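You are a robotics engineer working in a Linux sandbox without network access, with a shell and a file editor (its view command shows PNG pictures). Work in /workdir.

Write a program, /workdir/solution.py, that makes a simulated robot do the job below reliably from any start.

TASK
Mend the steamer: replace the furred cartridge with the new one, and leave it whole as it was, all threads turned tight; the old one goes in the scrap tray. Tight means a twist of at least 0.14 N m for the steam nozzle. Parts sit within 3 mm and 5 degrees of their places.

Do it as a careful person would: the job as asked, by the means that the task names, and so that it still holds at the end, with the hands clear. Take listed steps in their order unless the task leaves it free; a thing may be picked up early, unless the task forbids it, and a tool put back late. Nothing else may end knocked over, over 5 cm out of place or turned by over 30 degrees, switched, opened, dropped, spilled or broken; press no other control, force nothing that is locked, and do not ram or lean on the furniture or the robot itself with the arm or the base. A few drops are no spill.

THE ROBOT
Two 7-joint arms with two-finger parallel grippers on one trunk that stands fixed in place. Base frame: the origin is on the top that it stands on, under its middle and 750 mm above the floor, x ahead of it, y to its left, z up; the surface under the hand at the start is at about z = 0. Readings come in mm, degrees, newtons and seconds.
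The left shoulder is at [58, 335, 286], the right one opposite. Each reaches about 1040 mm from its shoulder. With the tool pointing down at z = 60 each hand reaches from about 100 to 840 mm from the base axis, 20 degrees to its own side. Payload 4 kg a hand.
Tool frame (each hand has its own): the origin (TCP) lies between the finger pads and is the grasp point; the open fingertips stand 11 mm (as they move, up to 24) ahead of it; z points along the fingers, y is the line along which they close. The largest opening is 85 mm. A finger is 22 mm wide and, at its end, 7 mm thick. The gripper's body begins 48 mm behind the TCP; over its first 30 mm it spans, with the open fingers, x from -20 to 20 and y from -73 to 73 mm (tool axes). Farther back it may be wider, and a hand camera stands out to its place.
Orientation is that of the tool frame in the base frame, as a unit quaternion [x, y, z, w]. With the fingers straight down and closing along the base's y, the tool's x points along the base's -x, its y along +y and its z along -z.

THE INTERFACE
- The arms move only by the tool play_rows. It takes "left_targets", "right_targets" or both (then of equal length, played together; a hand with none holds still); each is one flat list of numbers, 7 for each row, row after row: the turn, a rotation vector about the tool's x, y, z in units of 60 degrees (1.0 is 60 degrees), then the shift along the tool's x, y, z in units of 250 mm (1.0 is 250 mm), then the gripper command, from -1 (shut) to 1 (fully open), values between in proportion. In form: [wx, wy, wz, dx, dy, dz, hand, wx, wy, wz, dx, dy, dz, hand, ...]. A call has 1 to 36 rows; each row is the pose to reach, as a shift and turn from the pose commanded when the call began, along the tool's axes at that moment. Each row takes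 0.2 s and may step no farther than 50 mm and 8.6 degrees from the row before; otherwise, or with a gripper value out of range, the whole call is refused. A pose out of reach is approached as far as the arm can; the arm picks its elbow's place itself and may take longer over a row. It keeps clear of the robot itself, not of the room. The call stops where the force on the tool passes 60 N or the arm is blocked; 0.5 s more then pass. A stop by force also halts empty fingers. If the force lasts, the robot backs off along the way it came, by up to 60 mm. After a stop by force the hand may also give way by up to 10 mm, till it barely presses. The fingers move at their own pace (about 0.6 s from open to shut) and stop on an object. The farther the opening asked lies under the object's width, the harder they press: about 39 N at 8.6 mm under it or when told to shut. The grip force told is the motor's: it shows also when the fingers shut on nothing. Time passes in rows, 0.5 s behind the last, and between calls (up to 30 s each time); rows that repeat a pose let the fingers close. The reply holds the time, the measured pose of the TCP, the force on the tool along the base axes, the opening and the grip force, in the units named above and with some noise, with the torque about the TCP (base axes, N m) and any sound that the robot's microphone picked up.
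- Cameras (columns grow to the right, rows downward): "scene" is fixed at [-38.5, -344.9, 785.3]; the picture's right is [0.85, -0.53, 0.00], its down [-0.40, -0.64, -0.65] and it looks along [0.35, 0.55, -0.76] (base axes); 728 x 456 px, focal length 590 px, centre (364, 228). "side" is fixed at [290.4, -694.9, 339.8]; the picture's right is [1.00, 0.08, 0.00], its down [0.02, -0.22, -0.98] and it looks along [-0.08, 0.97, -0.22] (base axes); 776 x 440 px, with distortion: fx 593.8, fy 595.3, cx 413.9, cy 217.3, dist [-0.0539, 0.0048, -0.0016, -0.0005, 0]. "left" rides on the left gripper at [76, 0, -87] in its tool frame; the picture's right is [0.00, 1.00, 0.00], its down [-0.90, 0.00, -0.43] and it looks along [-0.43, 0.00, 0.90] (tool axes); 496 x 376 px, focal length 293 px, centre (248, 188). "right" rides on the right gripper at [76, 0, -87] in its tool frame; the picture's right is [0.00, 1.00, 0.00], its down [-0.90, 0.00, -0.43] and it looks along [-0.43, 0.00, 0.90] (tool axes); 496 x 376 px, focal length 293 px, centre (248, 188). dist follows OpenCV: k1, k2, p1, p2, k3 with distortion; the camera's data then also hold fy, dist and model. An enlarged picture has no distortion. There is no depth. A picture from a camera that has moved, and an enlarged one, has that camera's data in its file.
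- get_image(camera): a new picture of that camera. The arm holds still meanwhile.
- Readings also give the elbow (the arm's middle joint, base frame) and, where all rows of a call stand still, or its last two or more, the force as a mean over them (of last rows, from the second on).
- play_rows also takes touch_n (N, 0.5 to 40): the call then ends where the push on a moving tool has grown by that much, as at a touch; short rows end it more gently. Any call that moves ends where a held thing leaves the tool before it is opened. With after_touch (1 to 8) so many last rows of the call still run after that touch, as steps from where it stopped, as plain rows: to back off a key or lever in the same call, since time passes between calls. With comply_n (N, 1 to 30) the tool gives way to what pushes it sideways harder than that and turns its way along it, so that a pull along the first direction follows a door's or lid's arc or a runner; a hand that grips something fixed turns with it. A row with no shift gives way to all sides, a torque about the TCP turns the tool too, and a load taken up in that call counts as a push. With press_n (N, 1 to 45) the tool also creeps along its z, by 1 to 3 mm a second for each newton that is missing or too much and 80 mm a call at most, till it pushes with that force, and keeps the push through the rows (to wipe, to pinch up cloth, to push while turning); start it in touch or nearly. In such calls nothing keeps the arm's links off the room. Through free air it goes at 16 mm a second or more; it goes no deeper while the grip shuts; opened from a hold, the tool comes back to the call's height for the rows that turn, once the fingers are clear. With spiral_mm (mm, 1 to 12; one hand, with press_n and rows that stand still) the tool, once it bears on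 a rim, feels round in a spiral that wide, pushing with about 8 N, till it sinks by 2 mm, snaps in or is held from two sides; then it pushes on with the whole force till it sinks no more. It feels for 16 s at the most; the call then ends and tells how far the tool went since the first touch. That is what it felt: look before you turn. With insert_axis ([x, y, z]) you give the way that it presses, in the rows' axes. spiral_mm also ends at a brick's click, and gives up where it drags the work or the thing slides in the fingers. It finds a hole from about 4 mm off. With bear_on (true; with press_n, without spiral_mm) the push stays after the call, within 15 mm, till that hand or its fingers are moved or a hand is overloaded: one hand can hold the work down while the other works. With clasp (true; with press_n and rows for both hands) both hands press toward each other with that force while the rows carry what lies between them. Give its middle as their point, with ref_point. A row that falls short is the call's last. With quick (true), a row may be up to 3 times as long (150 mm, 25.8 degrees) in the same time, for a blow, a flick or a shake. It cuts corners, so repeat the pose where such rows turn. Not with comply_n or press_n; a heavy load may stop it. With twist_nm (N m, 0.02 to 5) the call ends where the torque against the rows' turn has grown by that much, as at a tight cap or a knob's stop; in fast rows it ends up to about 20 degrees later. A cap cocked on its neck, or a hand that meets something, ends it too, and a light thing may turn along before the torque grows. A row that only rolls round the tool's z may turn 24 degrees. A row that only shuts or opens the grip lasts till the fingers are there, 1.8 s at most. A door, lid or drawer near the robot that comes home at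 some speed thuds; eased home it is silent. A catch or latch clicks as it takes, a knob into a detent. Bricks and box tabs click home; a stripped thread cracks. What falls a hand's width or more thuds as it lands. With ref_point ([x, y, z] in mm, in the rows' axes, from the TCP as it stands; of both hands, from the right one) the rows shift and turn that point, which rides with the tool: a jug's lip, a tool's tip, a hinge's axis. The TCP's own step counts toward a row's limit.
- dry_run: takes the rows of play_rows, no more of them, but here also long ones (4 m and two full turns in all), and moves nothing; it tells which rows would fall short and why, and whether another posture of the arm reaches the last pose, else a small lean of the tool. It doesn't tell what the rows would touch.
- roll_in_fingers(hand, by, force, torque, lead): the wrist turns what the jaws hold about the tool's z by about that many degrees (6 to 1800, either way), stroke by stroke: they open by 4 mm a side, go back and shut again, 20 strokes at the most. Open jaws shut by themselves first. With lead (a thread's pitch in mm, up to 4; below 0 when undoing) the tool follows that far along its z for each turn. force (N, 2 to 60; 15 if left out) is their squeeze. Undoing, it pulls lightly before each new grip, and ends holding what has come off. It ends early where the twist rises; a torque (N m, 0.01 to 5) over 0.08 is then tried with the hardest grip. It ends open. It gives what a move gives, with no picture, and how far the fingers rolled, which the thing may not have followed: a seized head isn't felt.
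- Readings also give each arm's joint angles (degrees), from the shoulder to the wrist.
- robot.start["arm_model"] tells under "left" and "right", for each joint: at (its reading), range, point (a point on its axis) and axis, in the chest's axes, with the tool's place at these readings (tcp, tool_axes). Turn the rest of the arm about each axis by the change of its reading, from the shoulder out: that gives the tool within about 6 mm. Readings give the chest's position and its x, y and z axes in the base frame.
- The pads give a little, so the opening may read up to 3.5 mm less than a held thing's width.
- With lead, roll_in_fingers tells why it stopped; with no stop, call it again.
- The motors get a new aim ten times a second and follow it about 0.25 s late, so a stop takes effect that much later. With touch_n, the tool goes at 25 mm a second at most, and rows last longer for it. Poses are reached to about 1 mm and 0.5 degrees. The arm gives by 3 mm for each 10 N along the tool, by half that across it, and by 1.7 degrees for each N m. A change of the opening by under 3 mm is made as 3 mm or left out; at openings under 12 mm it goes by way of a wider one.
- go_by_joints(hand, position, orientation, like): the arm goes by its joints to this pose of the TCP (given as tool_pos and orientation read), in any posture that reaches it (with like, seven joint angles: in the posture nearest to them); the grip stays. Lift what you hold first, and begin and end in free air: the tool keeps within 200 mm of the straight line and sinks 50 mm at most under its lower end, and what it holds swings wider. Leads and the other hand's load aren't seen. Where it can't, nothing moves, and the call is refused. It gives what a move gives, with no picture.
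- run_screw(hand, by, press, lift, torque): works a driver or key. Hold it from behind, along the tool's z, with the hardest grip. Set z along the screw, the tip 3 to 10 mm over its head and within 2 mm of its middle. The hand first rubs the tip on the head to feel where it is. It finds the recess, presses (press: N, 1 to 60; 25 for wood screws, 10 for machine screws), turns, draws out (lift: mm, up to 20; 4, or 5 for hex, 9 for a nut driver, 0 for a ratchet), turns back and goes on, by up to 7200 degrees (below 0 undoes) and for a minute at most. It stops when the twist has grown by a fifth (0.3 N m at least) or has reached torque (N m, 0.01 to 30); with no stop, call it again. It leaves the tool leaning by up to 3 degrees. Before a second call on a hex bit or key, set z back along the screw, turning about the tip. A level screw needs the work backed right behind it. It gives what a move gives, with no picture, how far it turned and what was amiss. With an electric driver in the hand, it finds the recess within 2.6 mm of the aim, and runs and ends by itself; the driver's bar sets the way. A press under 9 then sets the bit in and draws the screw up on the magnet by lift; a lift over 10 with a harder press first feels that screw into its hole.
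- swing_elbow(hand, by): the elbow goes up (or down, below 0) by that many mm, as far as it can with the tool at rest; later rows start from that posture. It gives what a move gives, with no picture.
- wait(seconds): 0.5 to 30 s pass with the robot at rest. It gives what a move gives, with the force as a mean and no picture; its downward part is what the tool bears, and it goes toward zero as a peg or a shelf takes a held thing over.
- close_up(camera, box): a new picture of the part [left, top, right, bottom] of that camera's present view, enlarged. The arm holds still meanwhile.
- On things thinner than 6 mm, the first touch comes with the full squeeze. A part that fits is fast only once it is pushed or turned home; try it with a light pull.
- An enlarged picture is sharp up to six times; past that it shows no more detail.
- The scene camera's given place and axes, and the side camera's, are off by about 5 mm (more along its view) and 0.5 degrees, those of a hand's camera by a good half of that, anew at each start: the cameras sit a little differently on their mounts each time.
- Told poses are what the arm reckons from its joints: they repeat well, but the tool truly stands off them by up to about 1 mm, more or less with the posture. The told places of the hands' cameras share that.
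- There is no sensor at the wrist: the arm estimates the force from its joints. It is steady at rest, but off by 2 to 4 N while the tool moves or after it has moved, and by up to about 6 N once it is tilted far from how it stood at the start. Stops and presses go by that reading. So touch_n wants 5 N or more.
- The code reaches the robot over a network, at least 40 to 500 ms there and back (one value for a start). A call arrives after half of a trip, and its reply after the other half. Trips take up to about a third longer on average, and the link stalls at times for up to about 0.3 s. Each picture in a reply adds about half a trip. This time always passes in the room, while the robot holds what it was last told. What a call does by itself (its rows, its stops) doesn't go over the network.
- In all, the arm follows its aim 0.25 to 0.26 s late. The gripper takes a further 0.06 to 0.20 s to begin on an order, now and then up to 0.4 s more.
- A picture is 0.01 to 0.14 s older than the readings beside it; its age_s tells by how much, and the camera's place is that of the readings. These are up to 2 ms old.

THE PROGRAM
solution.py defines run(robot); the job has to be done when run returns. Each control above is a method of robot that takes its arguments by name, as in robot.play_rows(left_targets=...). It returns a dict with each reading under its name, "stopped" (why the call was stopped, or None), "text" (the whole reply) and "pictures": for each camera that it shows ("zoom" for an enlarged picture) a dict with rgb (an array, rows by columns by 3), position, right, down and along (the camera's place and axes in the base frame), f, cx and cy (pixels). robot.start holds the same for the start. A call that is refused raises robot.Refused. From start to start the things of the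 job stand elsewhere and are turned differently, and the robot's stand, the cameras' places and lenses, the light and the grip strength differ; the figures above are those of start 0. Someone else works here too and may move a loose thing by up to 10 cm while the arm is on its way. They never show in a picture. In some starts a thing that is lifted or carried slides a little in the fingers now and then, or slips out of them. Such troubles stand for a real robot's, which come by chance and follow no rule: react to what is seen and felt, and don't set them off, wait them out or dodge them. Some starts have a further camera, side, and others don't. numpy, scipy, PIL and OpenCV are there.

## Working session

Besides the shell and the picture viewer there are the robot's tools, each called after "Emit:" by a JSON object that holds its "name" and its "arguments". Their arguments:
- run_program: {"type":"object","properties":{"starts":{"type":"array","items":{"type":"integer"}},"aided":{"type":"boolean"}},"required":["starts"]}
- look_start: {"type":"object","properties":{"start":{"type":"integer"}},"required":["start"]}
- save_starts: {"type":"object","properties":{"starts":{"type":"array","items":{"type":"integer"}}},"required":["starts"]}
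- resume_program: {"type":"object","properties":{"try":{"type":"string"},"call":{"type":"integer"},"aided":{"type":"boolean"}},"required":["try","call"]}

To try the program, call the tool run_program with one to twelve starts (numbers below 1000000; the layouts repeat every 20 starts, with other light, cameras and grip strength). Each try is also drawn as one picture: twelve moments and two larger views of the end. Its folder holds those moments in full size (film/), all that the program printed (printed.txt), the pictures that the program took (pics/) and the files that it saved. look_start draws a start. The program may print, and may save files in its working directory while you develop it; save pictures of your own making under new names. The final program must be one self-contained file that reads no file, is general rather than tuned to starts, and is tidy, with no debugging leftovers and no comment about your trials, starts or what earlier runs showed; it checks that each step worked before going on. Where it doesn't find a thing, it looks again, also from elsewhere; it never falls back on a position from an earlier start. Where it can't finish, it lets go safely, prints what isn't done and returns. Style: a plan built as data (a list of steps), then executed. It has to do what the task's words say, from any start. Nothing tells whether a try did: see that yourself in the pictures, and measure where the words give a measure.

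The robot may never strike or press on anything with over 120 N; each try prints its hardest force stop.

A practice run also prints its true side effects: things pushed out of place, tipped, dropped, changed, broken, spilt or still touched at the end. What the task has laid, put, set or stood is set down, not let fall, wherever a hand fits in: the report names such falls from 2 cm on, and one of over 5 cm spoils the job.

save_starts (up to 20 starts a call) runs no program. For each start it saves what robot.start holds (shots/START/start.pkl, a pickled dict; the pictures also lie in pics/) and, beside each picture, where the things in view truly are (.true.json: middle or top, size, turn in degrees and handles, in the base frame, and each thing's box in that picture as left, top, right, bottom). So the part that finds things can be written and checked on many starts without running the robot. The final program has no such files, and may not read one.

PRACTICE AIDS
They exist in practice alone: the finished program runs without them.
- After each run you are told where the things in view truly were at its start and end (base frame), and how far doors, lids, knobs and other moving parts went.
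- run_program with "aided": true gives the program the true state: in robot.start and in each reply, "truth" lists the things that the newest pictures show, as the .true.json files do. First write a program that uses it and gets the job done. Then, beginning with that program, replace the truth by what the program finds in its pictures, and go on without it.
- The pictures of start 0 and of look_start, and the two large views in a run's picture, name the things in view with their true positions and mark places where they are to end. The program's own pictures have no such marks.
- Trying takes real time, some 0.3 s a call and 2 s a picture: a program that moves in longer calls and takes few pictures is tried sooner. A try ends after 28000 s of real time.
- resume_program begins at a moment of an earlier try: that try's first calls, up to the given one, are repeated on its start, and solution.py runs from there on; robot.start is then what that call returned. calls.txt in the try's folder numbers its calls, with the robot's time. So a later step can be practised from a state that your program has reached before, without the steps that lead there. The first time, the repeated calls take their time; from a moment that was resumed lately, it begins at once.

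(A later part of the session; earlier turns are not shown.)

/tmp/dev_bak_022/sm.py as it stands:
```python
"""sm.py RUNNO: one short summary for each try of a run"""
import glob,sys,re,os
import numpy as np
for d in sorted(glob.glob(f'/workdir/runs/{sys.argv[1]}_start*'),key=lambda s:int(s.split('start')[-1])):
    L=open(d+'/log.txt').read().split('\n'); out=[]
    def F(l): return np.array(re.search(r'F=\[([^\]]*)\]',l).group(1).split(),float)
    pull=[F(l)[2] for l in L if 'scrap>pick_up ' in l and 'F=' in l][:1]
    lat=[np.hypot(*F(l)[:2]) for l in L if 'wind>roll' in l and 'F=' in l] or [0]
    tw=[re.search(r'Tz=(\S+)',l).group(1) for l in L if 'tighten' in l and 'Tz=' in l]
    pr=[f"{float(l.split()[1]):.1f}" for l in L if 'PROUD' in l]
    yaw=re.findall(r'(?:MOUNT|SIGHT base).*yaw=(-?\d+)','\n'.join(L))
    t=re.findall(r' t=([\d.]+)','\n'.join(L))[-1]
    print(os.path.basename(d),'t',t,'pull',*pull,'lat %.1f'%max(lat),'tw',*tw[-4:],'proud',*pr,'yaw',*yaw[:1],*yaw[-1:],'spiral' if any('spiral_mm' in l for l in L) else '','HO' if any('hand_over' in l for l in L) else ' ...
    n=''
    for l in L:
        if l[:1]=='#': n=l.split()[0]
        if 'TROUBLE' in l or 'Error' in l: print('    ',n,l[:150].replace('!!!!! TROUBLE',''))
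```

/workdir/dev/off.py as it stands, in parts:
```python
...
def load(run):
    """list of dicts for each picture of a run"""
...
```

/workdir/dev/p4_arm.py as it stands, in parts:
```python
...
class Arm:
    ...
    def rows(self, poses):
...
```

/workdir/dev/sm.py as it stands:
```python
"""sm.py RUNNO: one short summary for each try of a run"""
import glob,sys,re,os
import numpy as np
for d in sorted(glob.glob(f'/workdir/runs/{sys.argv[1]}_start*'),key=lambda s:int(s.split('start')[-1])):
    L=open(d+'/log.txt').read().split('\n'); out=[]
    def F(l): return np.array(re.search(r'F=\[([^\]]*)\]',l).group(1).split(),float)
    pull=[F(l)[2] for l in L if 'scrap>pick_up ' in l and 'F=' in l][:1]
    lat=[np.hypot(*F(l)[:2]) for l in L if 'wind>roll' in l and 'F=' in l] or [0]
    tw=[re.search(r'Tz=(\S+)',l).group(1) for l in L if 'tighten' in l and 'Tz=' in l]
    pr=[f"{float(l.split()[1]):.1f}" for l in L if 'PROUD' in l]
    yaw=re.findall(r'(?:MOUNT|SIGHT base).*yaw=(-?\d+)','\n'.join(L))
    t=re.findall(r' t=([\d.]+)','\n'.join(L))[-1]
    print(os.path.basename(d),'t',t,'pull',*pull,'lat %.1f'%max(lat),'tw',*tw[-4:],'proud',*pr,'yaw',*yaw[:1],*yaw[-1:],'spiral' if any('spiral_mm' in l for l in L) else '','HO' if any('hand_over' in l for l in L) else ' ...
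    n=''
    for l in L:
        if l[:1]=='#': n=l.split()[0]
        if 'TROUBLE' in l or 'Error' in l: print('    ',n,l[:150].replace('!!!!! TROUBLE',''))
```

Emit:
{"name": "run_program", "arguments": {"starts": [50,51,52,53,54,55,56,57,58,59], "aided": true}}

```text
start 50: the program ran to its end; ended at 516 s after 334 calls; force stops 0; side effects: none; picture: runs/030_start50/film.png
truly, at the start (base frame, mm): cap steamer middle [330.0, 21.0, 36.0], turned -100.0 degrees; new cartridge middle [121.0, 244.0, 17.0], turned 82.0 degrees; steam dome middle [330.0, 21.0, 105.0], turned -100.0 degrees; scrap tray top [341.0, 272.0, 4.0], turned -87.0 degrees; cap steamer leaflet middle [563.0, 71.0, 133.0], turned -91.0 degrees; scrap tray middle [341.0, 272.0, 15.0], turned -87.0 degrees; box lid middle [263.0, 508.0, 100.0], turned -88.0 degrees; cartridge board middle [216.0, 200.0, 12.0], turned -100.0 degrees; baseball cap middle [294.0, 505.0, 74.0], its own corners [[165.0, 584.0, 38.0], [165.0, 441.0, 27.0], [373.0, 430.0, 60.0], [370.0, 566.0, 82.0]], 71% lying open; storage box middle [263.0, 508.0, 50.0], turned -88.0 degrees; baseball cap middle [272.0, 514.0, 49.0], its own corners [[123.0, 580.0, 15.0], [133.0, 430.0, 13.0], [343.0, 438.0, 15.0], [400.0, 607.0, 62.0]], 68% lying open; baseball cap middle [269.0, 514.0, 46.0], its own corners [[133.0, 586.0, 6.0], [139.0, 432.0, 6.0], [347.0, 453.0, 14.0], [348.0, 589.0, 16.0]], 70% lying open
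truly, at the end (base frame, mm): cap steamer middle [328.0, 19.0, 36.0], turned -100.0 degrees; new cartridge middle [328.0, 18.0, 62.0], turned -143.0 degrees; steam dome middle [328.0, 19.0, 105.0], turned -103.0 degrees; furred cartridge middle [341.0, 273.0, 39.0], turned -88.0 degrees; scrap tray top [341.0, 272.0, 4.0], turned -87.0 degrees; box lid middle [263.0, 508.0, 100.0], turned -88.0 degrees; lid of the empty box middle [495.0, -665.0, 100.0], turned -92.0 degrees; baseball cap middle [294.0, 505.0, 74.0], its own corners [[165.0, 584.0, 38.0], [165.0, 441.0, 27.0], [373.0, 430.0, 60.0], [370.0, 566.0, 82.0]], 71% lying open; storage box middle [263.0, 508.0, 50.0], turned -88.0 degrees; lint roller roll middle [222.0, -607.0, 26.0], turned to 0.0 degrees (shut 0.0, open 360.0); baseball cap middle [272.0, 514.0, 49.0], its own corners [[123.0, 580.0, 15.0], [133.0, 430.0, 13.0], [343.0, 438.0, 15.0], [400.0, 607.0, 62.0]], 68% lying open; lint roller middle [215.0, -658.0, 26.0], turned 82.0 degrees; baseball cap middle [269.0, 514.0, 46.0], its own corners [[133.0, 586.0, 6.0], [139.0, 432.0, 6.0], [347.0, 453.0, 14.0], [348.0, 589.0, 16.0]], 70% lying open; empty storage box middle [495.0, -665.0, 50.0], turned -92.0 degrees; sponge middle [390.0, -485.0, 16.0]; cap brush middle [209.0, -428.0, 16.0], turned -62.0 degrees
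truly, parts that move: lint roller roll turns from 0 (shut) to 360 (open) degrees: 0 at the start, 0 to 0 on the way, 0 at the end
The steamer is mended.

start 51: the program ran to its end; ended at 512 s after 326 calls; force stops 0; side effects: none; picture: runs/030_start51/film.png
truly, at the start (base frame, mm): cap steamer middle [268.0, -17.0, 36.0], turned -86.0 degrees; new cartridge middle [247.0, 246.0, 43.0], turned -82.0 degrees; steam dome middle [268.0, -17.0, 105.0], turned -86.0 degrees; scrap tray top [377.0, 283.0, 4.0], turned -76.0 degrees; cap steamer leaflet middle [568.0, 9.0, 133.0], turned -92.0 degrees; scrap tray middle [377.0, 283.0, 15.0], turned -76.0 degrees; cartridge board middle [247.0, 246.0, 12.0], turned -82.0 degrees; box lid middle [263.0, 508.0, 100.0], turned -88.0 degrees; baseball cap middle [294.0, 505.0, 74.0], its own corners [[165.0, 584.0, 38.0], [165.0, 441.0, 27.0], [373.0, 430.0, 60.0], [370.0, 566.0, 82.0]], 71% lying open; storage box middle [263.0, 508.0, 50.0], turned -88.0 degrees; baseball cap middle [272.0, 514.0, 49.0], its own corners [[123.0, 580.0, 15.0], [133.0, 430.0, 13.0], [343.0, 438.0, 15.0], [400.0, 607.0, 62.0]], 68% lying open; baseball cap middle [269.0, 514.0, 46.0], its own corners [[133.0, 586.0, 6.0], [139.0, 432.0, 6.0], [347.0, 453.0, 14.0], [348.0, 589.0, 16.0]], 70% lying open
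truly, at the end (base frame, mm): cap steamer middle [268.0, -17.0, 36.0], turned -86.0 degrees; new cartridge middle [268.0, -16.0, 62.0], turned -96.0 degrees; steam dome middle [268.0, -17.0, 105.0], turned -86.0 degrees; furred cartridge middle [377.0, 284.0, 39.0], turned -76.0 degrees; scrap tray top [377.0, 283.0, 4.0], turned -76.0 degrees; box lid middle [263.0, 508.0, 100.0], turned -88.0 degrees; lid of the empty box middle [495.0, -665.0, 100.0], turned -92.0 degrees; baseball cap middle [294.0, 505.0, 74.0], its own corners [[165.0, 584.0, 38.0], [165.0, 441.0, 27.0], [373.0, 430.0, 60.0], [370.0, 566.0, 82.0]], 71% lying open; storage box middle [263.0, 508.0, 50.0], turned -88.0 degrees; lint roller roll middle [222.0, -607.0, 26.0], turned to 0.0 degrees (shut 0.0, open 360.0); baseball cap middle [272.0, 514.0, 49.0], its own corners [[123.0, 580.0, 15.0], [133.0, 430.0, 13.0], [343.0, 438.0, 15.0], [400.0, 607.0, 62.0]], 68% lying open; lint roller middle [215.0, -658.0, 26.0], turned 82.0 degrees; baseball cap middle [269.0, 514.0, 46.0], its own corners [[133.0, 586.0, 6.0], [139.0, 432.0, 6.0], [347.0, 453.0, 14.0], [348.0, 589.0, 16.0]], 70% lying open; empty storage box middle [495.0, -665.0, 50.0], turned -92.0 degrees; sponge middle [390.0, -485.0, 16.0]; cap brush middle [209.0, -428.0, 16.0], turned -62.0 degrees
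truly, parts that move: lint roller roll turns from 0 (shut) to 360 (open) degrees: 0 at the start, 0 to 0 on the way, 0 at the end
The steamer is mended.

start 52: the program ran to its end; ended at 509 s after 318 calls; force stops 0; side effects: none; picture: runs/030_start52/film.png
truly, at the start (base frame, mm): cap steamer middle [317.0, -69.0, 36.0], turned -54.0 degrees; new cartridge middle [188.0, 111.0, 17.0], turned 29.0 degrees; steam dome middle [317.0, -69.0, 105.0], turned -54.0 degrees; scrap tray top [336.0, 242.0, 4.0], turned -103.0 degrees; spray bottle trigger middle [587.0, -451.0, 225.0], turned to -0.0 degrees (shut 0.0, open 20.0); scrap tray middle [336.0, 242.0, 15.0], turned -103.0 degrees; cap steamer leaflet middle [560.0, 15.0, 133.0], turned -90.0 degrees; spray bottle middle [600.0, -485.0, 135.0], turned -70.0 degrees; sponge middle [390.0, -485.0, 16.0]; box lid middle [263.0, 508.0, 100.0], turned -88.0 degrees; cartridge board middle [176.0, 212.0, 12.0], turned -59.0 degrees; baseball cap middle [294.0, 505.0, 74.0], its own corners [[165.0, 584.0, 38.0], [165.0, 441.0, 27.0], [373.0, 430.0, 60.0], [370.0, 566.0, 82.0]], 71% lying open; storage box middle [263.0, 508.0, 50.0], turned -88.0 degrees; cap brush middle [209.0, -428.0, 16.0], turned -62.0 degrees; baseball cap middle [272.0, 514.0, 49.0], its own corners [[123.0, 580.0, 15.0], [133.0, 430.0, 13.0], [343.0, 438.0, 15.0], [400.0, 607.0, 62.0]], 68% lying open
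truly, at the end (base frame, mm): cap steamer middle [317.0, -68.0, 36.0], turned -56.0 degrees; new cartridge middle [317.0, -69.0, 62.0], turned 38.0 degrees; steam dome middle [317.0, -68.0, 105.0], turned -54.0 degrees; furred cartridge middle [337.0, 242.0, 39.0], turned -35.0 degrees; scrap tray top [336.0, 242.0, 4.0], turned -103.0 degrees; box lid middle [263.0, 508.0, 100.0], turned -88.0 degrees; lid of the empty box middle [495.0, -665.0, 100.0], turned -92.0 degrees; baseball cap middle [294.0, 505.0, 74.0], its own corners [[165.0, 584.0, 38.0], [165.0, 441.0, 27.0], [373.0, 430.0, 60.0], [370.0, 566.0, 82.0]], 71% lying open; spray bottle trigger middle [587.0, -451.0, 225.0], turned to -0.0 degrees (shut 0.0, open 20.0); storage box middle [263.0, 508.0, 50.0], turned -88.0 degrees; lint roller roll middle [222.0, -607.0, 26.0], turned to 0.0 degrees (shut 0.0, open 360.0); baseball cap middle [272.0, 514.0, 49.0], its own corners [[123.0, 580.0, 15.0], [133.0, 430.0, 13.0], [343.0, 438.0, 15.0], [400.0, 607.0, 62.0]], 68% lying open; lint roller middle [215.0, -658.0, 26.0], turned 82.0 degrees; empty storage box middle [495.0, -665.0, 50.0], turned -92.0 degrees; sponge middle [390.0, -485.0, 16.0]; cap brush middle [209.0, -428.0, 16.0], turned -62.0 degrees
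truly, parts that move: spray bottle trigger turns from 0 (shut) to 20 (open) degrees: -0 at the start, -0 to -0 on the way, -0 at the end; lint roller roll turns from 0 (shut) to 360 (open) degrees: 0 at the start, 0 to 0 on the way, 0 at the end
The steamer is mended.

start 53: the program ran to its end; ended at 542 s after 318 calls; force stops 0; side effects: none; picture: runs/030_start53/film.png
truly, at the start (base frame, mm): cap steamer middle [216.0, -55.0, 36.0], turned -101.0 degrees; new cartridge middle [201.0, 205.0, 43.0], turned 21.0 degrees; steam dome middle [216.0, -55.0, 105.0], turned -101.0 degrees; scrap tray top [358.0, 294.0, 4.0], turned -95.0 degrees; cap steamer leaflet middle [550.0, 30.0, 133.0], turned -94.0 degrees; scrap tray middle [358.0, 294.0, 15.0], turned -95.0 degrees; box lid middle [263.0, 508.0, 100.0], turned -88.0 degrees; baseball cap middle [294.0, 505.0, 74.0], its own corners [[165.0, 584.0, 38.0], [165.0, 441.0, 27.0], [373.0, 430.0, 60.0], [370.0, 566.0, 82.0]], 71% lying open; cartridge board middle [234.0, 230.0, 12.0], turned -82.0 degrees; storage box middle [263.0, 508.0, 50.0], turned -88.0 degrees; spray bottle trigger middle [587.0, -451.0, 225.0], turned to -0.0 degrees (shut 0.0, open 20.0); baseball cap middle [272.0, 514.0, 49.0], its own corners [[123.0, 580.0, 15.0], [133.0, 430.0, 13.0], [343.0, 438.0, 15.0], [400.0, 607.0, 62.0]], 68% lying open
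truly, at the end (base frame, mm): cap steamer middle [217.0, -55.0, 36.0], turned -101.0 degrees; new cartridge middle [217.0, -55.0, 62.0], turned 7.0 degrees; steam dome middle [217.0, -55.0, 105.0], turned -101.0 degrees; furred cartridge middle [359.0, 294.0, 39.0], turned -97.0 degrees; scrap tray top [358.0, 294.0, 4.0], turned -95.0 degrees; box lid middle [263.0, 508.0, 100.0], turned -88.0 degrees; lid of the empty box middle [495.0, -665.0, 100.0], turned -92.0 degrees; baseball cap middle [294.0, 505.0, 74.0], its own corners [[165.0, 584.0, 38.0], [165.0, 441.0, 27.0], [373.0, 430.0, 60.0], [370.0, 566.0, 82.0]], 71% lying open; storage box middle [263.0, 508.0, 50.0], turned -88.0 degrees; lint roller roll middle [222.0, -607.0, 26.0], turned to 0.0 degrees (shut 0.0, open 360.0); lint roller middle [215.0, -658.0, 26.0], turned 82.0 degrees; empty storage box middle [495.0, -665.0, 50.0], turned -92.0 degrees; sponge middle [390.0, -485.0, 16.0]; cap brush middle [209.0, -428.0, 16.0], turned -62.0 degrees; spray bottle middle [600.0, -485.0, 135.0], turned -70.0 degrees
truly, parts that move: spray bottle trigger turns from 0 (shut) to 20 (open) degrees: -0 at the start, -0 to -0 on the way, -0 at the end; lint roller roll turns from 0 (shut) to 360 (open) degrees: 0 at the start, 0 to 0 on the way, 0 at the end
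The steamer is mended.

start 54: the program ran to its end; ended at 560 s after 334 calls; force stops 0; side effects: none; picture: runs/030_start54/film.png
truly, at the start (base frame, mm): cap steamer middle [234.0, -9.0, 36.0], turned -103.0 degrees; new cartridge middle [188.0, 118.0, 17.0], turned -33.0 degrees; steam dome middle [234.0, -9.0, 105.0], turned -103.0 degrees; scrap tray top [356.0, 256.0, 4.0], turned -106.0 degrees; scrap tray middle [356.0, 256.0, 15.0], turned -106.0 degrees; box lid middle [263.0, 508.0, 100.0], turned -88.0 degrees; baseball cap middle [294.0, 505.0, 74.0], its own corners [[165.0, 584.0, 38.0], [165.0, 441.0, 27.0], [373.0, 430.0, 60.0], [370.0, 566.0, 82.0]], 71% lying open; cap steamer leaflet middle [556.0, 34.0, 133.0], turned -84.0 degrees; storage box middle [263.0, 508.0, 50.0], turned -88.0 degrees; baseball cap middle [272.0, 514.0, 49.0], its own corners [[123.0, 580.0, 15.0], [133.0, 430.0, 13.0], [343.0, 438.0, 15.0], [400.0, 607.0, 62.0]], 68% lying open; cartridge board middle [213.0, 212.0, 12.0], turned -117.0 degrees
truly, at the end (base frame, mm): cap steamer middle [234.0, -10.0, 36.0], turned -103.0 degrees; new cartridge middle [234.0, -10.0, 62.0], turned 36.0 degrees; steam dome middle [234.0, -10.0, 105.0], turned -103.0 degrees; furred cartridge middle [356.0, 256.0, 39.0], turned -102.0 degrees; scrap tray top [356.0, 256.0, 4.0], turned -106.0 degrees; box lid middle [263.0, 508.0, 100.0], turned -88.0 degrees; lid of the empty box middle [495.0, -665.0, 100.0], turned -92.0 degrees; baseball cap middle [294.0, 505.0, 74.0], its own corners [[165.0, 584.0, 38.0], [165.0, 441.0, 27.0], [373.0, 430.0, 60.0], [370.0, 566.0, 82.0]], 71% lying open; storage box middle [263.0, 508.0, 50.0], turned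 -88.0 degrees; baseball cap middle [272.0, 514.0, 49.0], its own corners [[123.0, 580.0, 15.0], [133.0, 430.0, 13.0], [343.0, 438.0, 15.0], [400.0, 607.0, 62.0]], 68% lying open; lint roller roll middle [222.0, -607.0, 26.0], turned to 0.0 degrees (shut 0.0, open 360.0); lint roller middle [215.0, -658.0, 26.0], turned 82.0 degrees; empty storage box middle [495.0, -665.0, 50.0], turned -92.0 degrees; sponge middle [390.0, -485.0, 16.0]; spray bottle middle [600.0, -485.0, 135.0], turned -70.0 degrees; cap brush middle [209.0, -428.0, 16.0], turned -62.0 degrees
truly, parts that move: lint roller roll turns from 0 (shut) to 360 (open) degrees: 0 at the start, 0 to 0 on the way, 0 at the end
The steamer is mended.

start 55: the program ran to its end; ended at 513 s after 311 calls; force stops 0; side effects: none; picture: runs/030_start55/film.png
truly, at the start (base frame, mm): cap steamer middle [250.0, -19.0, 36.0], turned -52.0 degrees; new cartridge middle [169.0, 238.0, 35.0], turned -91.0 degrees; steam dome middle [250.0, -19.0, 105.0], turned -52.0 degrees; scrap tray top [349.0, 267.0, 4.0], turned -82.0 degrees; cap steamer leaflet middle [555.0, 10.0, 133.0], turned -92.0 degrees; scrap tray middle [349.0, 267.0, 15.0], turned -82.0 degrees; box lid middle [263.0, 508.0, 100.0], turned -88.0 degrees; spray bottle trigger middle [587.0, -451.0, 225.0], turned to -0.0 degrees (shut 0.0, open 20.0); baseball cap middle [294.0, 505.0, 74.0], its own corners [[165.0, 584.0, 38.0], [165.0, 441.0, 27.0], [373.0, 430.0, 60.0], [370.0, 566.0, 82.0]], 71% lying open; cartridge board middle [230.0, 206.0, 12.0], turned -98.0 degrees; storage box middle [263.0, 508.0, 50.0], turned -88.0 degrees; baseball cap middle [272.0, 514.0, 49.0], its own corners [[123.0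, 580.0, 15.0], [133.0, 430.0, 13.0], [343.0, 438.0, 15.0], [400.0, 607.0, 62.0]], 68% lying open
truly, at the end (base frame, mm): cap steamer middle [249.0, -19.0, 36.0], turned -52.0 degrees; new cartridge middle [250.0, -18.0, 62.0], turned -111.0 degrees; steam dome middle [249.0, -19.0, 105.0], turned -56.0 degrees; furred cartridge middle [351.0, 266.0, 39.0], turned -47.0 degrees; scrap tray top [349.0, 267.0, 4.0], turned -82.0 degrees; box lid middle [263.0, 508.0, 100.0], turned -88.0 degrees; lid of the empty box middle [495.0, -665.0, 100.0], turned -92.0 degrees; baseball cap middle [294.0, 505.0, 74.0], its own corners [[165.0, 584.0, 38.0], [165.0, 441.0, 27.0], [373.0, 430.0, 60.0], [370.0, 566.0, 82.0]], 71% lying open; spray bottle trigger middle [587.0, -451.0, 225.0], turned to -0.0 degrees (shut 0.0, open 20.0); storage box middle [263.0, 508.0, 50.0], turned -88.0 degrees; lint roller roll middle [222.0, -607.0, 26.0], turned to 0.0 degrees (shut 0.0, open 360.0); baseball cap middle [272.0, 514.0, 49.0], its own corners [[123.0, 580.0, 15.0], [133.0, 430.0, 13.0], [343.0, 438.0, 15.0], [400.0, 607.0, 62.0]], 68% lying open; lint roller middle [215.0, -658.0, 26.0], turned 82.0 degrees; empty storage box middle [495.0, -665.0, 50.0], turned -92.0 degrees; sponge middle [390.0, -485.0, 16.0]; cap brush middle [209.0, -428.0, 16.0], turned -62.0 degrees
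truly, parts that move: spray bottle trigger turns from 0 (shut) to 20 (open) degrees: -0 at the start, -0 to -0 on the way, -0 at the end; lint roller roll turns from 0 (shut) to 360 (open) degrees: 0 at the start, 0 to 0 on the way, 0 at the end
The steamer is mended.

start 56: the program ran to its end; ended at 555 s after 348 calls; force stops 0; side effects: none; picture: runs/030_start56/film.png
truly, at the start (base frame, mm): cap steamer middle [291.0, -40.0, 36.0], turned -88.0 degrees; new cartridge middle [237.0, 292.0, 17.0], turned 169.0 degrees; steam dome middle [291.0, -40.0, 105.0], turned -88.0 degrees; scrap tray top [346.0, 290.0, 4.0], turned -78.0 degrees; cap steamer leaflet middle [546.0, 98.0, 133.0], turned -95.0 degrees; scrap tray middle [346.0, 290.0, 15.0], turned -78.0 degrees; box lid middle [263.0, 508.0, 100.0], turned -88.0 degrees; baseball cap middle [294.0, 505.0, 74.0], its own corners [[165.0, 584.0, 38.0], [165.0, 441.0, 27.0], [373.0, 430.0, 60.0], [370.0, 566.0, 82.0]], 71% lying open; cartridge board middle [201.0, 190.0, 12.0], turned -99.0 degrees; storage box middle [263.0, 508.0, 50.0], turned -88.0 degrees
truly, at the end (base frame, mm): cap steamer middle [291.0, -40.0, 36.0], turned -89.0 degrees; new cartridge middle [291.0, -41.0, 62.0], turned -32.0 degrees; steam dome middle [291.0, -40.0, 105.0], turned -86.0 degrees; furred cartridge middle [347.0, 289.0, 39.0], turned -75.0 degrees; scrap tray top [346.0, 290.0, 4.0], turned -78.0 degrees; box lid middle [263.0, 508.0, 100.0], turned -88.0 degrees; lid of the empty box middle [495.0, -665.0, 100.0], turned -92.0 degrees; baseball cap middle [294.0, 505.0, 74.0], its own corners [[165.0, 584.0, 38.0], [165.0, 441.0, 27.0], [373.0, 430.0, 60.0], [370.0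, 566.0, 82.0]], 71% lying open; storage box middle [263.0, 508.0, 50.0], turned -88.0 degrees; lint roller roll middle [222.0, -607.0, 26.0], turned to 0.0 degrees (shut 0.0, open 360.0); baseball cap middle [272.0, 514.0, 49.0], its own corners [[123.0, 580.0, 15.0], [133.0, 430.0, 13.0], [343.0, 438.0, 15.0], [400.0, 607.0, 62.0]], 68% lying open; lint roller middle [215.0, -658.0, 26.0], turned 82.0 degrees; baseball cap middle [269.0, 514.0, 46.0], its own corners [[133.0, 586.0, 6.0], [139.0, 432.0, 6.0], [347.0, 453.0, 14.0], [348.0, 589.0, 16.0]], 70% lying open; empty storage box middle [495.0, -665.0, 50.0], turned -92.0 degrees; sponge middle [390.0, -485.0, 16.0]; cap brush middle [209.0, -428.0, 16.0], turned -62.0 degrees
truly, parts that move: lint roller roll turns from 0 (shut) to 360 (open) degrees: 0 at the start, 0 to 0 on the way, 0 at the end
The steamer is mended.

start 57: the program ran to its end; ended at 509 s after 309 calls; force stops 0; side effects: none; picture: runs/030_start57/film.png
truly, at the start (base frame, mm): cap steamer middle [281.0, -44.0, 36.0], turned -149.0 degrees; new cartridge middle [264.0, 249.0, 43.0], turned -88.0 degrees; steam dome middle [281.0, -44.0, 105.0], turned -149.0 degrees; scrap tray top [370.0, 254.0, 4.0], turned -97.0 degrees; scrap tray middle [370.0, 254.0, 15.0], turned -97.0 degrees; box lid middle [263.0, 508.0, 100.0], turned -88.0 degrees; cap steamer leaflet middle [547.0, 1.0, 133.0], turned -88.0 degrees; baseball cap middle [294.0, 505.0, 74.0], its own corners [[165.0, 584.0, 38.0], [165.0, 441.0, 27.0], [373.0, 430.0, 60.0], [370.0, 566.0, 82.0]], 71% lying open; storage box middle [263.0, 508.0, 50.0], turned -88.0 degrees; baseball cap middle [272.0, 514.0, 49.0], its own corners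 [[123.0, 580.0, 15.0], [133.0, 430.0, 13.0], [343.0, 438.0, 15.0], [400.0, 607.0, 62.0]], 68% lying open; cartridge board middle [226.0, 229.0, 12.0], turned -107.0 degrees; spray bottle trigger middle [587.0, -451.0, 225.0], turned to -0.0 degrees (shut 0.0, open 20.0)
truly, at the end (base frame, mm): cap steamer middle [281.0, -43.0, 36.0], turned -149.0 degrees; new cartridge middle [282.0, -43.0, 62.0], turned -106.0 degrees; steam dome middle [281.0, -43.0, 105.0], turned -149.0 degrees; furred cartridge middle [370.0, 254.0, 39.0], turned -140.0 degrees; scrap tray top [370.0, 255.0, 4.0], turned -97.0 degrees; box lid middle [263.0, 508.0, 100.0], turned -88.0 degrees; lid of the empty box middle [495.0, -665.0, 100.0], turned -92.0 degrees; baseball cap middle [294.0, 505.0, 74.0], its own corners [[165.0, 584.0, 38.0], [165.0, 441.0, 27.0], [373.0, 430.0, 60.0], [370.0, 566.0, 82.0]], 71% lying open; spray bottle trigger middle [587.0, -451.0, 225.0], turned to -0.0 degrees (shut 0.0, open 20.0); storage box middle [263.0, 508.0, 50.0], turned -88.0 degrees; lint roller roll middle [222.0, -607.0, 26.0], turned to 0.0 degrees (shut 0.0, open 360.0); baseball cap middle [272.0, 514.0, 49.0], its own corners [[123.0, 580.0, 15.0], [133.0, 430.0, 13.0], [343.0, 438.0, 15.0], [400.0, 607.0, 62.0]], 68% lying open; lint roller middle [215.0, -658.0, 26.0], turned 82.0 degrees; empty storage box middle [495.0, -665.0, 50.0], turned -92.0 degrees; sponge middle [390.0, -485.0, 16.0]; cap brush middle [209.0, -428.0, 16.0], turned -62.0 degrees
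truly, parts that move: spray bottle trigger turns from 0 (shut) to 20 (open) degrees: -0 at the start, -0 to -0 on the way, -0 at the end; lint roller roll turns from 0 (shut) to 360 (open) degrees: 0 at the start, 0 to 0 on the way, 0 at the end
The steamer is mended.

start 58: the program ran to its end; ended at 552 s after 345 calls; force stops 0; side effects: none; picture: runs/030_start58/film.png
truly, at the start (base frame, mm): cap steamer middle [245.0, -17.0, 36.0], turned -77.0 degrees; new cartridge middle [254.0, 120.0, 17.0], turned 38.0 degrees; steam dome middle [245.0, -17.0, 105.0], turned -77.0 degrees; scrap tray top [307.0, 303.0, 4.0], turned -73.0 degrees; cap steamer leaflet middle [569.0, -20.0, 133.0], turned -95.0 degrees; scrap tray middle [307.0, 303.0, 15.0], turned -73.0 degrees; spray bottle trigger middle [587.0, -451.0, 225.0], turned to -0.0 degrees (shut 0.0, open 20.0); box lid middle [263.0, 508.0, 100.0], turned -88.0 degrees; cartridge board middle [168.0, 169.0, 12.0], turned -53.0 degrees; baseball cap middle [294.0, 505.0, 74.0], its own corners [[165.0, 584.0, 38.0], [165.0, 441.0, 27.0], [373.0, 430.0, 60.0], [370.0, 566.0, 82.0]], 71% lying open; storage box middle [263.0, 508.0, 50.0], turned -88.0 degrees; baseball cap middle [272.0, 514.0, 49.0], its own corners [[123.0, 580.0, 15.0], [133.0, 430.0, 13.0], [343.0, 438.0, 15.0], [400.0, 607.0, 62.0]], 68% lying open; spray bottle middle [600.0, -485.0, 135.0], turned -70.0 degrees
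truly, at the end (base frame, mm): cap steamer middle [245.0, -18.0, 36.0], turned -77.0 degrees; new cartridge middle [246.0, -18.0, 62.0], turned -55.0 degrees; steam dome middle [245.0, -18.0, 105.0], turned -75.0 degrees; furred cartridge middle [308.0, 303.0, 39.0], turned -68.0 degrees; scrap tray top [307.0, 303.0, 4.0], turned -73.0 degrees; box lid middle [263.0, 508.0, 100.0], turned -88.0 degrees; lid of the empty box middle [495.0, -665.0, 100.0], turned -92.0 degrees; baseball cap middle [294.0, 505.0, 74.0], its own corners [[165.0, 584.0, 38.0], [165.0, 441.0, 27.0], [373.0, 430.0, 60.0], [370.0, 566.0, 82.0]], 71% lying open; spray bottle trigger middle [587.0, -451.0, 225.0], turned to -0.0 degrees (shut 0.0, open 20.0); storage box middle [263.0, 508.0, 50.0], turned -88.0 degrees; lint roller roll middle [222.0, -607.0, 26.0], turned to 0.0 degrees (shut 0.0, open 360.0); baseball cap middle [272.0, 514.0, 49.0], its own corners [[123.0, 580.0, 15.0], [133.0, 430.0, 13.0], [343.0, 438.0, 15.0], [400.0, 607.0, 62.0]], 68% lying open; lint roller middle [215.0, -658.0, 26.0], turned 82.0 degrees; empty storage box middle [495.0, -665.0, 50.0], turned -92.0 degrees; sponge middle [390.0, -485.0, 16.0]; cap brush middle [209.0, -428.0, 16.0], turned -62.0 degrees
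truly, parts that move: spray bottle trigger turns from 0 (shut) to 20 (open) degrees: -0 at the start, -0 to -0 on the way, -0 at the end; lint roller roll turns from 0 (shut) to 360 (open) degrees: 0 at the start, 0 to 0 on the way, 0 at the end
The steamer is mended.

start 59: the program ran to its end; ended at 621 s after 334 calls; force stops 0; side effects: none; picture: runs/030_start59/film.png
truly, at the start (base frame, mm): cap steamer middle [233.0, -83.0, 36.0], turned -70.0 degrees; new cartridge middle [227.0, 298.0, 17.0], turned -3.0 degrees; steam dome middle [233.0, -83.0, 105.0], turned -70.0 degrees; scrap tray top [340.0, 298.0, 4.0], turned -86.0 degrees; cap steamer leaflet middle [543.0, -15.0, 133.0], turned -90.0 degrees; scrap tray middle [340.0, 298.0, 15.0], turned -86.0 degrees; cartridge board middle [204.0, 207.0, 12.0], turned -94.0 degrees; box lid middle [263.0, 508.0, 100.0], turned -88.0 degrees; baseball cap middle [294.0, 505.0, 74.0], its own corners [[165.0, 584.0, 38.0], [165.0, 441.0, 27.0], [373.0, 430.0, 60.0], [370.0, 566.0, 82.0]], 71% lying open; storage box middle [263.0, 508.0, 50.0], turned -88.0 degrees; baseball cap middle [272.0, 514.0, 49.0], its own corners [[123.0, 580.0, 15.0], [133.0, 430.0, 13.0], [343.0, 438.0, 15.0], [400.0, 607.0, 62.0]], 68% lying open; spray bottle middle [600.0, -485.0, 135.0], turned -70.0 degrees; baseball cap middle [269.0, 514.0, 46.0], its own corners [[133.0, 586.0, 6.0], [139.0, 432.0, 6.0], [347.0, 453.0, 14.0], [348.0, 589.0, 16.0]], 70% lying open
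truly, at the end (base frame, mm): cap steamer middle [233.0, -83.0, 36.0], turned -70.0 degrees; new cartridge middle [233.0, -84.0, 62.0], turned 124.0 degrees; steam dome middle [233.0, -83.0, 105.0], turned -70.0 degrees; furred cartridge middle [341.0, 298.0, 39.0], turned -59.0 degrees; scrap tray top [340.0, 298.0, 4.0], turned -86.0 degrees; box lid middle [263.0, 508.0, 100.0], turned -88.0 degrees; lid of the empty box middle [495.0, -665.0, 100.0], turned -92.0 degrees; baseball cap middle [294.0, 505.0, 74.0], its own corners [[165.0, 584.0, 38.0], [165.0, 441.0, 27.0], [373.0, 430.0, 60.0], [370.0, 566.0, 82.0]], 71% lying open; storage box middle [263.0, 508.0, 50.0], turned -88.0 degrees; lint roller roll middle [222.0, -607.0, 26.0], turned to 0.0 degrees (shut 0.0, open 360.0); baseball cap middle [272.0, 514.0, 49.0], its own corners [[123.0, 580.0, 15.0], [133.0, 430.0, 13.0], [343.0, 438.0, 15.0], [400.0, 607.0, 62.0]], 68% lying open; lint roller middle [215.0, -658.0, 26.0], turned 82.0 degrees; baseball cap middle [269.0, 514.0, 46.0], its own corners [[133.0, 586.0, 6.0], [139.0, 432.0, 6.0], [347.0, 453.0, 14.0], [348.0, 589.0, 16.0]], 70% lying open; empty storage box middle [495.0, -665.0, 50.0], turned -92.0 degrees; sponge middle [390.0, -485.0, 16.0]; cap brush middle [209.0, -428.0, 16.0], turned -62.0 degrees
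truly, parts that move: lint roller roll turns from 0 (shut) to 360 (open) degrees: 0 at the start, 0 to 0 on the way, 0 at the end
The steamer is mended.
```

```bash
cd /workdir/dev; python3 sm.py 030; cat p4_arm.py
```

```text
030_start50 t 516.3 pull lat 3.9 tw 0.53 0.58 0.55 0.52 proud 0.2 yaw -100 -100  HO pop snap
030_start51 t 511.4 pull lat 6.9 tw 0.43 0.34 0.34 0.57 proud -0.4 yaw -86 -86   pop snap
030_start52 t 509.4 pull lat 4.8 tw 0.57 0.5 0.63 0.67 proud -0.4 yaw -54 -54  HO pop snap
030_start53 t 542.3 pull lat 5.3 tw 0.25 0.44 0.68 0.73 proud -0.2 yaw -101 -101   pop snap
030_start54 t 560.3 pull lat 6.8 tw 0.59 0.62 0.5 0.63 proud 0.0 yaw -103 -103  HO pop snap
030_start55 t 512.8 pull lat 4.7 tw 0.53 0.55 0.56 0.81 proud -0.3 yaw -52 -52   pop snap
030_start56 t 554.9 pull lat 5.4 tw 0.18 0.09 0.3 0.99 proud -0.1 yaw -88 -88  HO pop snap
030_start57 t 509.0 pull lat 4.2 tw 0.24 0.6 0.56 0.67 proud -0.2 yaw -149 -149   pop snap
030_start58 t 551.8 pull lat 3.9 tw 0.46 0.59 0.67 0.75 proud -0.5 yaw -77 -77  HO pop snap
030_start59 t 620.6 pull lat 5.0 tw 0.42 0.61 0.35 0.49 proud -0.7 yaw -70 -70  HO pop snap

# ---------------------------------------------------------------- the arms

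FULL_OPENING = 85.0
TOUCH = 10.0
EASY_REACH = (270.0, 700.0)     # from the shoulder, as seen from above
HAND_BODY = np.array([[[-20, -73, -100], [20, 73, -48]],      # links
                      [[-46, -46, -320], [46, 46, -95]],      # wrist
                      [[40, -25, -120], [107, 25, -76]],      # camera
                      [[-62, -20, -120], [-38, 20, -78]],     # box opposite the camera
                      [[40, -30, -200], [85, 30, -160]]], float)


class Trouble(Exception):
    """Something is not as it should be; the step begins afresh."""


class NoGrasp(Trouble):
    """No hand has the room or the reach to take a part in the way that was asked."""


def fingertips(opening):
    """How far the fingertips stand ahead of the grasp point."""
    return np.interp(opening, [0, 34, 54, FULL_OPENING], [24, 22.7, 19.6, 11])


def opening_for(width):
    return min(width + 22, FULL_OPENING)


def finger_boxes(opening):
    """The fingers as boxes in the tool frame, each a lowest and a highest corner."""
    half, tip = opening / 2, fingertips(opening)
    finger = np.array([[[-11, half, tip - 16], [11, half + 8, tip]],
                       [[-12, half, tip - 46], [12, half + 14, tip - 16]],
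                       [[-20, half, tip - 75], [20, half + 33, tip - 46]]])
    return np.concatenate([finger, np.sort(finger * [1, -1, 1], axis=1)])


def clearance(position, axes, opening, points):
    """How near a hand in this pose comes to the points or the table."""
    boxes = np.concatenate([finger_boxes(opening), HAND_BODY])
    local = (points[np.linalg.norm(points - position, axis=1) < 330] - position) @ axes
    gaps = np.maximum(np.maximum(boxes[:, :1] - local, local - boxes[:, 1:]), 0)
    lowest = position[2] + (boxes * axes[2]).min(1).sum(1).min()
    return min(np.linalg.norm(gaps, axis=-1).min(initial=100.0), 2 * (lowest - 4))


class Link:
    """The robot, its latest readings and the sounds that it has heard."""

    def __init__(self, robot):
        self.robot, self.reading, self.sounds = robot, robot.start, []

    def call(self, control, **arguments):
        try:
            reply = getattr(self.robot, control)(**arguments)
        except self.robot.Refused as refusal:
            raise Trouble(f"{control} was refused: {refusal}") from refusal
        if "left_tool_pos" in reply:
            self.reading = reply
        self.sounds += re.findall(r"heard: (.*)", reply["text"])
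        return reply


class Arm:
    """One arm: the pose it was last told, its camera and what it holds."""

    def __init__(self, link, name):
        self.link, self.name, self.side = link, name, 1 if name == "left" else -1
        joints = np.array(link.robot.start["arm_model"][name]["point"])
        self.shoulder = joints[1] + link.reading["chest position"]
        self.position, self.axes = self.measured()
        self.readings = 1   # how many readings the told pose is reckoned from
        self.opening = FULL_OPENING
        self.held, self.hold = None, None
        self.mount, self.calibrated = np.zeros(6), False
        self.plain = View(link.robot.start["pictures"][name], self.mount)
        self.camera_at = self.axes.T @ (self.plain.position - self.position)
        self.camera_axes = self.axes.T @ self.plain.axes

    def read(self, name):
        return np.array(self.link.reading[f"{self.name}_{name}"], float)

    def measured(self):
        return self.read("tool_pos"), Rotation.from_quat(self.read("orientation")).as_matrix()

    @property
    def yaw(self):
        return yaw_and_lean(self.axes)[0]

    def easy_yaw(self, position):
        """The yaw at which the last joint is in the middle of its range."""
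        return bearing_of(position - self.shoulder) + 180

    def strain(self, position):
        """How far a place lies outside the ring in which the arm works with ease."""
        reach = apart(position, self.shoulder)
        return abs(reach - np.clip(reach, *EASY_REACH))

    def hang(self, axes):
        """How far the fingers, or what they hold, reach below the grasp point."""
        points = [corners(box) for box in (*finger_boxes(0), *finger_boxes(85), *HAND_BODY)]
        if self.held:
            points.append(self.hold.place(self.held.surface))
        return -(np.vstack(points) @ axes[2]).min()

    def way(self, start, end, shares):
        """Points on the line between two places, which bows out where it passes the shoulder."""
        points = start + np.outer(shares, end - start)
        outward = (points - self.shoulder) * [1, 1, 0]
        reach = np.linalg.norm(outward, axis=1, keepdims=True)
        least = min(reach[0, 0], reach[-1, 0], 340) - 3
        return points + outward * np.maximum(least / reach - 1, 0)

    def path(self, start, position, axes, step, turn_step):
        """Poses from a start to a pose, turning the way that the last joint has room for."""
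        (yaw, lean), (end_yaw, end_lean) = yaw_and_lean(start[1]), yaw_and_lean(axes)
        change = wrapped(end_yaw - yaw)
        roll = change - self.side * self.read("joint angles")[6] - wrapped(
            self.easy_yaw(position) - self.easy_yaw(self.position))
        if abs(roll) > 180 and abs(change) > 0.1:
            change -= 360 * np.sign(roll)
        legs = np.diff(self.way(start[0], position, np.linspace(0, 1, 41)), axis=0)
        count = int(1 + max(len(legs) * np.linalg.norm(legs, axis=1).max() / step,
                            (abs(change) + np.linalg.norm(end_lean - lean)) / turn_step) - 1e-6)
        shares = np.linspace(0, 1, max(count, 1) + 1)
        return [(point, tool_axes(yaw + share * change, lean + share * (end_lean - lean)))
                for share, point in zip(shares, self.way(start[0], position, shares))][1:]

    def rows(self, poses):
        rows, last = [], np.zeros(3)
        for position, axes in poses:
            vector = turn_between(self.axes, axes)
            if vector @ last < 0 and np.linalg.norm(last) > 90:
                vector -= 360 * unit(vector)
            shift = self.axes.T @ (position - self.position)
            rows += [*vector / 60, *shift / 250, 2 * self.opening / FULL_OPENING - 1]
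            last = vector
        return {f"{self.name}_targets": [float(value) for value in rows]}

    def reaches(self, position, axes, height, back):
        """Whether the arm can go across at a height and come to a pose along the tool's axis."""
        hover = position - back * axes[:, 2]
        start = (at_height(self.position, max(self.position[2], height)), self.axes)
        across = self.path(start, at_height(hover, max(hover[2], height)), axes, 80, 30)
        rows = self.rows([start, *across, (hover, axes), (position, axes)])
        return "fall short" not in self.link.call("dry_run", **rows)["text"]

    def play(self, poses, **options):
        """Plays the poses as rows. Returns False if a touch or a twist ended them early."""
        size = 36 if np.linalg.norm(turn_between(self.axes, poses[0][1])) < 4.5 else 21
        for first in range(0, len(poses), size):
            chunk = poses[first:first + size]
            reply = self.link.call("play_rows", **self.rows(chunk), **options)
            self.position, self.axes = chunk[-1]
            short = "out of reach" in reply["text"]
            if reply["stopped"] or short or "press_n" in options:
                self.reckon(anew=True)
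            elif (len(chunk) > 2 and (self.opening or self.held)
                  and np.linalg.norm(self.read("contact_force")) < 8):
                self.reckon(anew=np.linalg.norm(self.measured()[0] - self.position) > 3)
            if self.held and self.read("grip_width") < self.held.width - 12:
                part, self.held = self.held, None
                raise Trouble(f"the {part.name} has slipped out of the fingers")
            if reply["stopped"] and not options:
                raise Trouble(f"the {self.name} arm was stopped: {reply['stopped']}")
            if reply["stopped"] or short:
                return False
        return True

    def reckon(self, anew):
        """Keeps the told pose a running mean of the readings, which wander round it."""
        position, axes = self.measured()
        self.readings = 1 if anew else min(self.readings + 1, 6)
        self.position = self.position + (position - self.position) / self.readings
        self.axes = self.axes @ turn(turn_between(self.axes, axes) / self.readings)

    def move(self, position, axes=None, step=30.0, **options):
        axes = self.axes if axes is None else axes
        poses = self.path((self.position, self.axes), position, axes, step, 8.0)
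        return self.play(poses, **options)

    def go_by_joints(self, position, axes, like):
        self.link.call("go_by_joints", hand=self.name, like=like, position=position.tolist(),
                       orientation=Rotation.from_matrix(axes).as_quat().tolist())
        self.reckon(anew=True)

    def feel(self, position, step=5.0):
        """Goes straight to a place unless it meets something. Returns whether it got there.

        The force reading drifts, so a touch counts only if it comes again at once.
        """
        while not self.move(position, step=step, touch_n=TOUCH):
            touched = self.position
            probe = touched + unit(position - touched) * min(7, np.linalg.norm(position - touched))
            if not self.move(probe, step=1.0, touch_n=TOUCH):
                return False
        return True

    def bear(self, force, **options):
        """Pushes along the tool's axis with a force, till the tool sinks no more."""
        for _ in range(8):
            before = self.position
            self.play([(self.position, self.axes)] * 10, press_n=force, **options)
            if options or (self.position - before) @ self.axes[:, 2] < 0.5:
                return

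    def roll(self, angle, shift, step=22.0, **options):
        """Turns the tool about its own axis, anticlockwise as seen from behind it."""
        shares = np.linspace(0, 1, int(np.ceil(abs(angle) / step)) + 1)[1:]
        return self.play([(self.position + share * shift, self.axes @ turn(-share * angle * UP))
                          for share in shares], **options)

    def twist(self):
        """The torque against a clockwise turn, as seen from above."""
        return self.read("wrist_torque")[2]

    def grip(self, opening):
        self.opening = opening
        self.play([(self.position, self.axes)])

    def shut_on(self, part, by_ends=False):
        self.grip(0.0)
        width = self.read("grip_width")
        if abs(width - (part.length - 2 if by_ends else part.width)) > 5:
            raise Trouble(f"the fingers shut to {width:.0f} mm, not on the {part.name}")

    def let_go(self):
        self.held = None
        self.grip(opening_for(self.read("grip_width")))

    def look(self, points=None, margin=15.0):
        """A picture from the hand's camera, enlarged round the points if there are any."""
        if points is None:
            picture = self.link.call("get_image", camera=self.name)["pictures"][self.name]
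        else:
            box = self.box_round(points, margin)
            picture = self.link.call("close_up", camera=self.name, box=box)["pictures"]["zoom"]
        view = View(picture, self.mount)
        position, axes = self.measured()
        for box in finger_boxes(self.read("grip_width")):
            view.block(position + corners(box + [[-1], [1]]) @ axes.T)
        return view

    def box_round(self, points, margin):
        position, axes = self.measured()
        plain = self.plain
        plain.position, plain.axes = position + axes @ self.camera_at, axes @ self.camera_axes
        pixels = np.clip(plain.project(points), 0, plain.size)
        span = np.ptp(pixels, axis=0) + 2 * margin * plain.scale(points.mean(0))
        size = plain.size * np.clip((span / plain.size).max(), 1 / 6, 1)
        corner = np.clip((pixels.min(0) + pixels.max(0) - size) / 2, 0, plain.size - size)
        return [int(value) for value in (*corner, *(corner + size))]

    def held_pose(self):
        return self.hold.moved(*self.measured())

    def holds_by_ends(self):
        return abs(self.hold.axis[1]) > 0.8

    def holds_truly(self):
        """Whether the held part lies along the tool's axis."""
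        at_pads = self.hold.at(self.held.grip_at - 12)
        return angle_between(self.hold.axis, -UP) < 12 and abs(at_pads[0]) < 4

    def measure_hold(self):
        """Sees how the held part sits in the fingers, since it may have slid."""
        part, pose = self.held, self.held_pose()
        view = self.look(pose.place(part.surface))
        found, quality = fit(view, part.shapes, pose, leeway((0.1, 1, 5), (0.2,) * 3, self.axes))
        for slide, slant in itertools.product((0, 8, 16), (0, 8, -8, 18, -18)):
            if quality < 0.85:
                rotation = turn(slant * self.axes[:, 1])
                start = pose.moved(self.position - rotation @ self.position, rotation)
                start.foot += slide * self.axes[:, 2]
                other = fit(view, part.shapes, start, leeway((5, 1, 5), (1, 6, 1), self.axes))
                if other[1] > quality + 0.1:
                    found, quality = other
        if quality > 0.4:
            self.hold = found.seen_from(*self.measured())
```

```bash
cd /workdir/dev; cat > t49.py <<'E'
import glob,pickle,sys
for run in sys.argv[1:]:
  for d in sorted(glob.glob(f'/workdir/runs/{run}_start*')):
    start,rec=pickle.load(open(d+'/rec.pkl','rb'))
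    base=None; rows=[]
    for c,kw,r,w in rec:
        T={t['name']:t for t in r.get('truth') or [] if 'centre' in t and 'size' in t}
        if 'cap steamer' in T: base=T['cap steamer']['yaw']
        if 'steam nozzle' in T and 'pictures' in r and r['pictures']:
            t=T['steam nozzle']; rows.append((w,t['centre'][2],(t['yaw']-base+180)%360-180))
    first=[x for x in rows if x[0].startswith('unscrew')][0]
    last=[x for x in rows if x[0].startswith('screw_on')][-1]
    print(d[-11:],first[1:],last[1:], 'diff',(last[2]-first[2]+180)%360-180)
E
python3 t49.py 029 030
```

```text
029_start40 (86.0, 0.0) (86.0, 155.0) diff 155.0
029_start41 (86.0, 0.0) (86.0, 129.0) diff 129.0
029_start42 (86.0, 0.0) (86.0, 166.0) diff 166.0
029_start43 (86.0, 0.0) (86.0, 163.0) diff 163.0
029_start44 (86.0, 0.0) (86.0, 131.0) diff 131.0
029_start45 (86.0, 0.0) (86.0, 157.0) diff 157.0
029_start46 (86.0, 0.0) (86.0, 131.0) diff 131.0
029_start47 (86.0, 0.0) (86.0, 135.0) diff 135.0
029_start48 (86.0, 0.0) (86.0, 132.0) diff 132.0
029_start49 (86.0, 0.0) (86.0, 161.0) diff 161.0
030_start50 (86.0, 0.0) (86.0, -177.0) diff -177.0
030_start51 (86.0, 0.0) (86.0, 169.0) diff 169.0
030_start52 (86.0, 0.0) (86.0, 134.0) diff 134.0
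030_start53 (86.0, 0.0) (86.0, 168.0) diff 168.0
030_start54 (86.0, 0.0) (86.0, 127.0) diff 127.0
030_start55 (86.0, 0.0) (86.0, 162.0) diff 162.0
030_start56 (86.0, 0.0) (86.0, 133.0) diff 133.0
030_start57 (86.0, 0.0) (86.0, 154.0) diff 154.0
030_start58 (86.0, 0.0) (86.0, 133.0) diff 133.0
030_start59 (86.0, 0.0) (86.0, 132.0) diff 132.0
```

```bash
cd /workdir/dev; sed -i "s/first=\[x for x in rows if x\[0\].startswith('unscrew')\]\[0\]/first=[x for x in rows if x[0].startswith('screw_on>grasp')][0]/; s/'diff',(last\[2\]-first\[2\]+180)%360-180/'turned',720+(first[2]-last[2])%360/" t49.py; python3 t49.py 029 030
```

```text
029_start40 (93.0, -24.0) (86.0, 155.0) turned 901.0
029_start41 (93.0, -50.0) (86.0, 129.0) turned 901.0
029_start42 (93.0, -13.0) (86.0, 166.0) turned 901.0
029_start43 (93.0, -16.0) (86.0, 163.0) turned 901.0
029_start44 (93.0, -48.0) (86.0, 131.0) turned 901.0
029_start45 (93.0, -22.0) (86.0, 157.0) turned 901.0
029_start46 (93.0, -47.0) (86.0, 131.0) turned 902.0
029_start47 (93.0, -44.0) (86.0, 135.0) turned 901.0
029_start48 (93.0, -47.0) (86.0, 132.0) turned 901.0
029_start49 (93.0, -18.0) (86.0, 161.0) turned 901.0
030_start50 (93.0, 4.0) (86.0, -177.0) turned 901.0
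030_start51 (93.0, -9.0) (86.0, 169.0) turned 902.0
030_start52 (93.0, -45.0) (86.0, 134.0) turned 901.0
030_start53 (93.0, -10.0) (86.0, 168.0) turned 902.0
030_start54 (93.0, -52.0) (86.0, 127.0) turned 901.0
030_start55 (93.0, -16.0) (86.0, 162.0) turned 902.0
030_start56 (93.0, -47.0) (86.0, 133.0) turned 900.0
030_start57 (93.0, -25.0) (86.0, 154.0) turned 901.0
030_start58 (93.0, -45.0) (86.0, 133.0) turned 902.0
030_start59 (93.0, -47.0) (86.0, 132.0) turned 901.0
```

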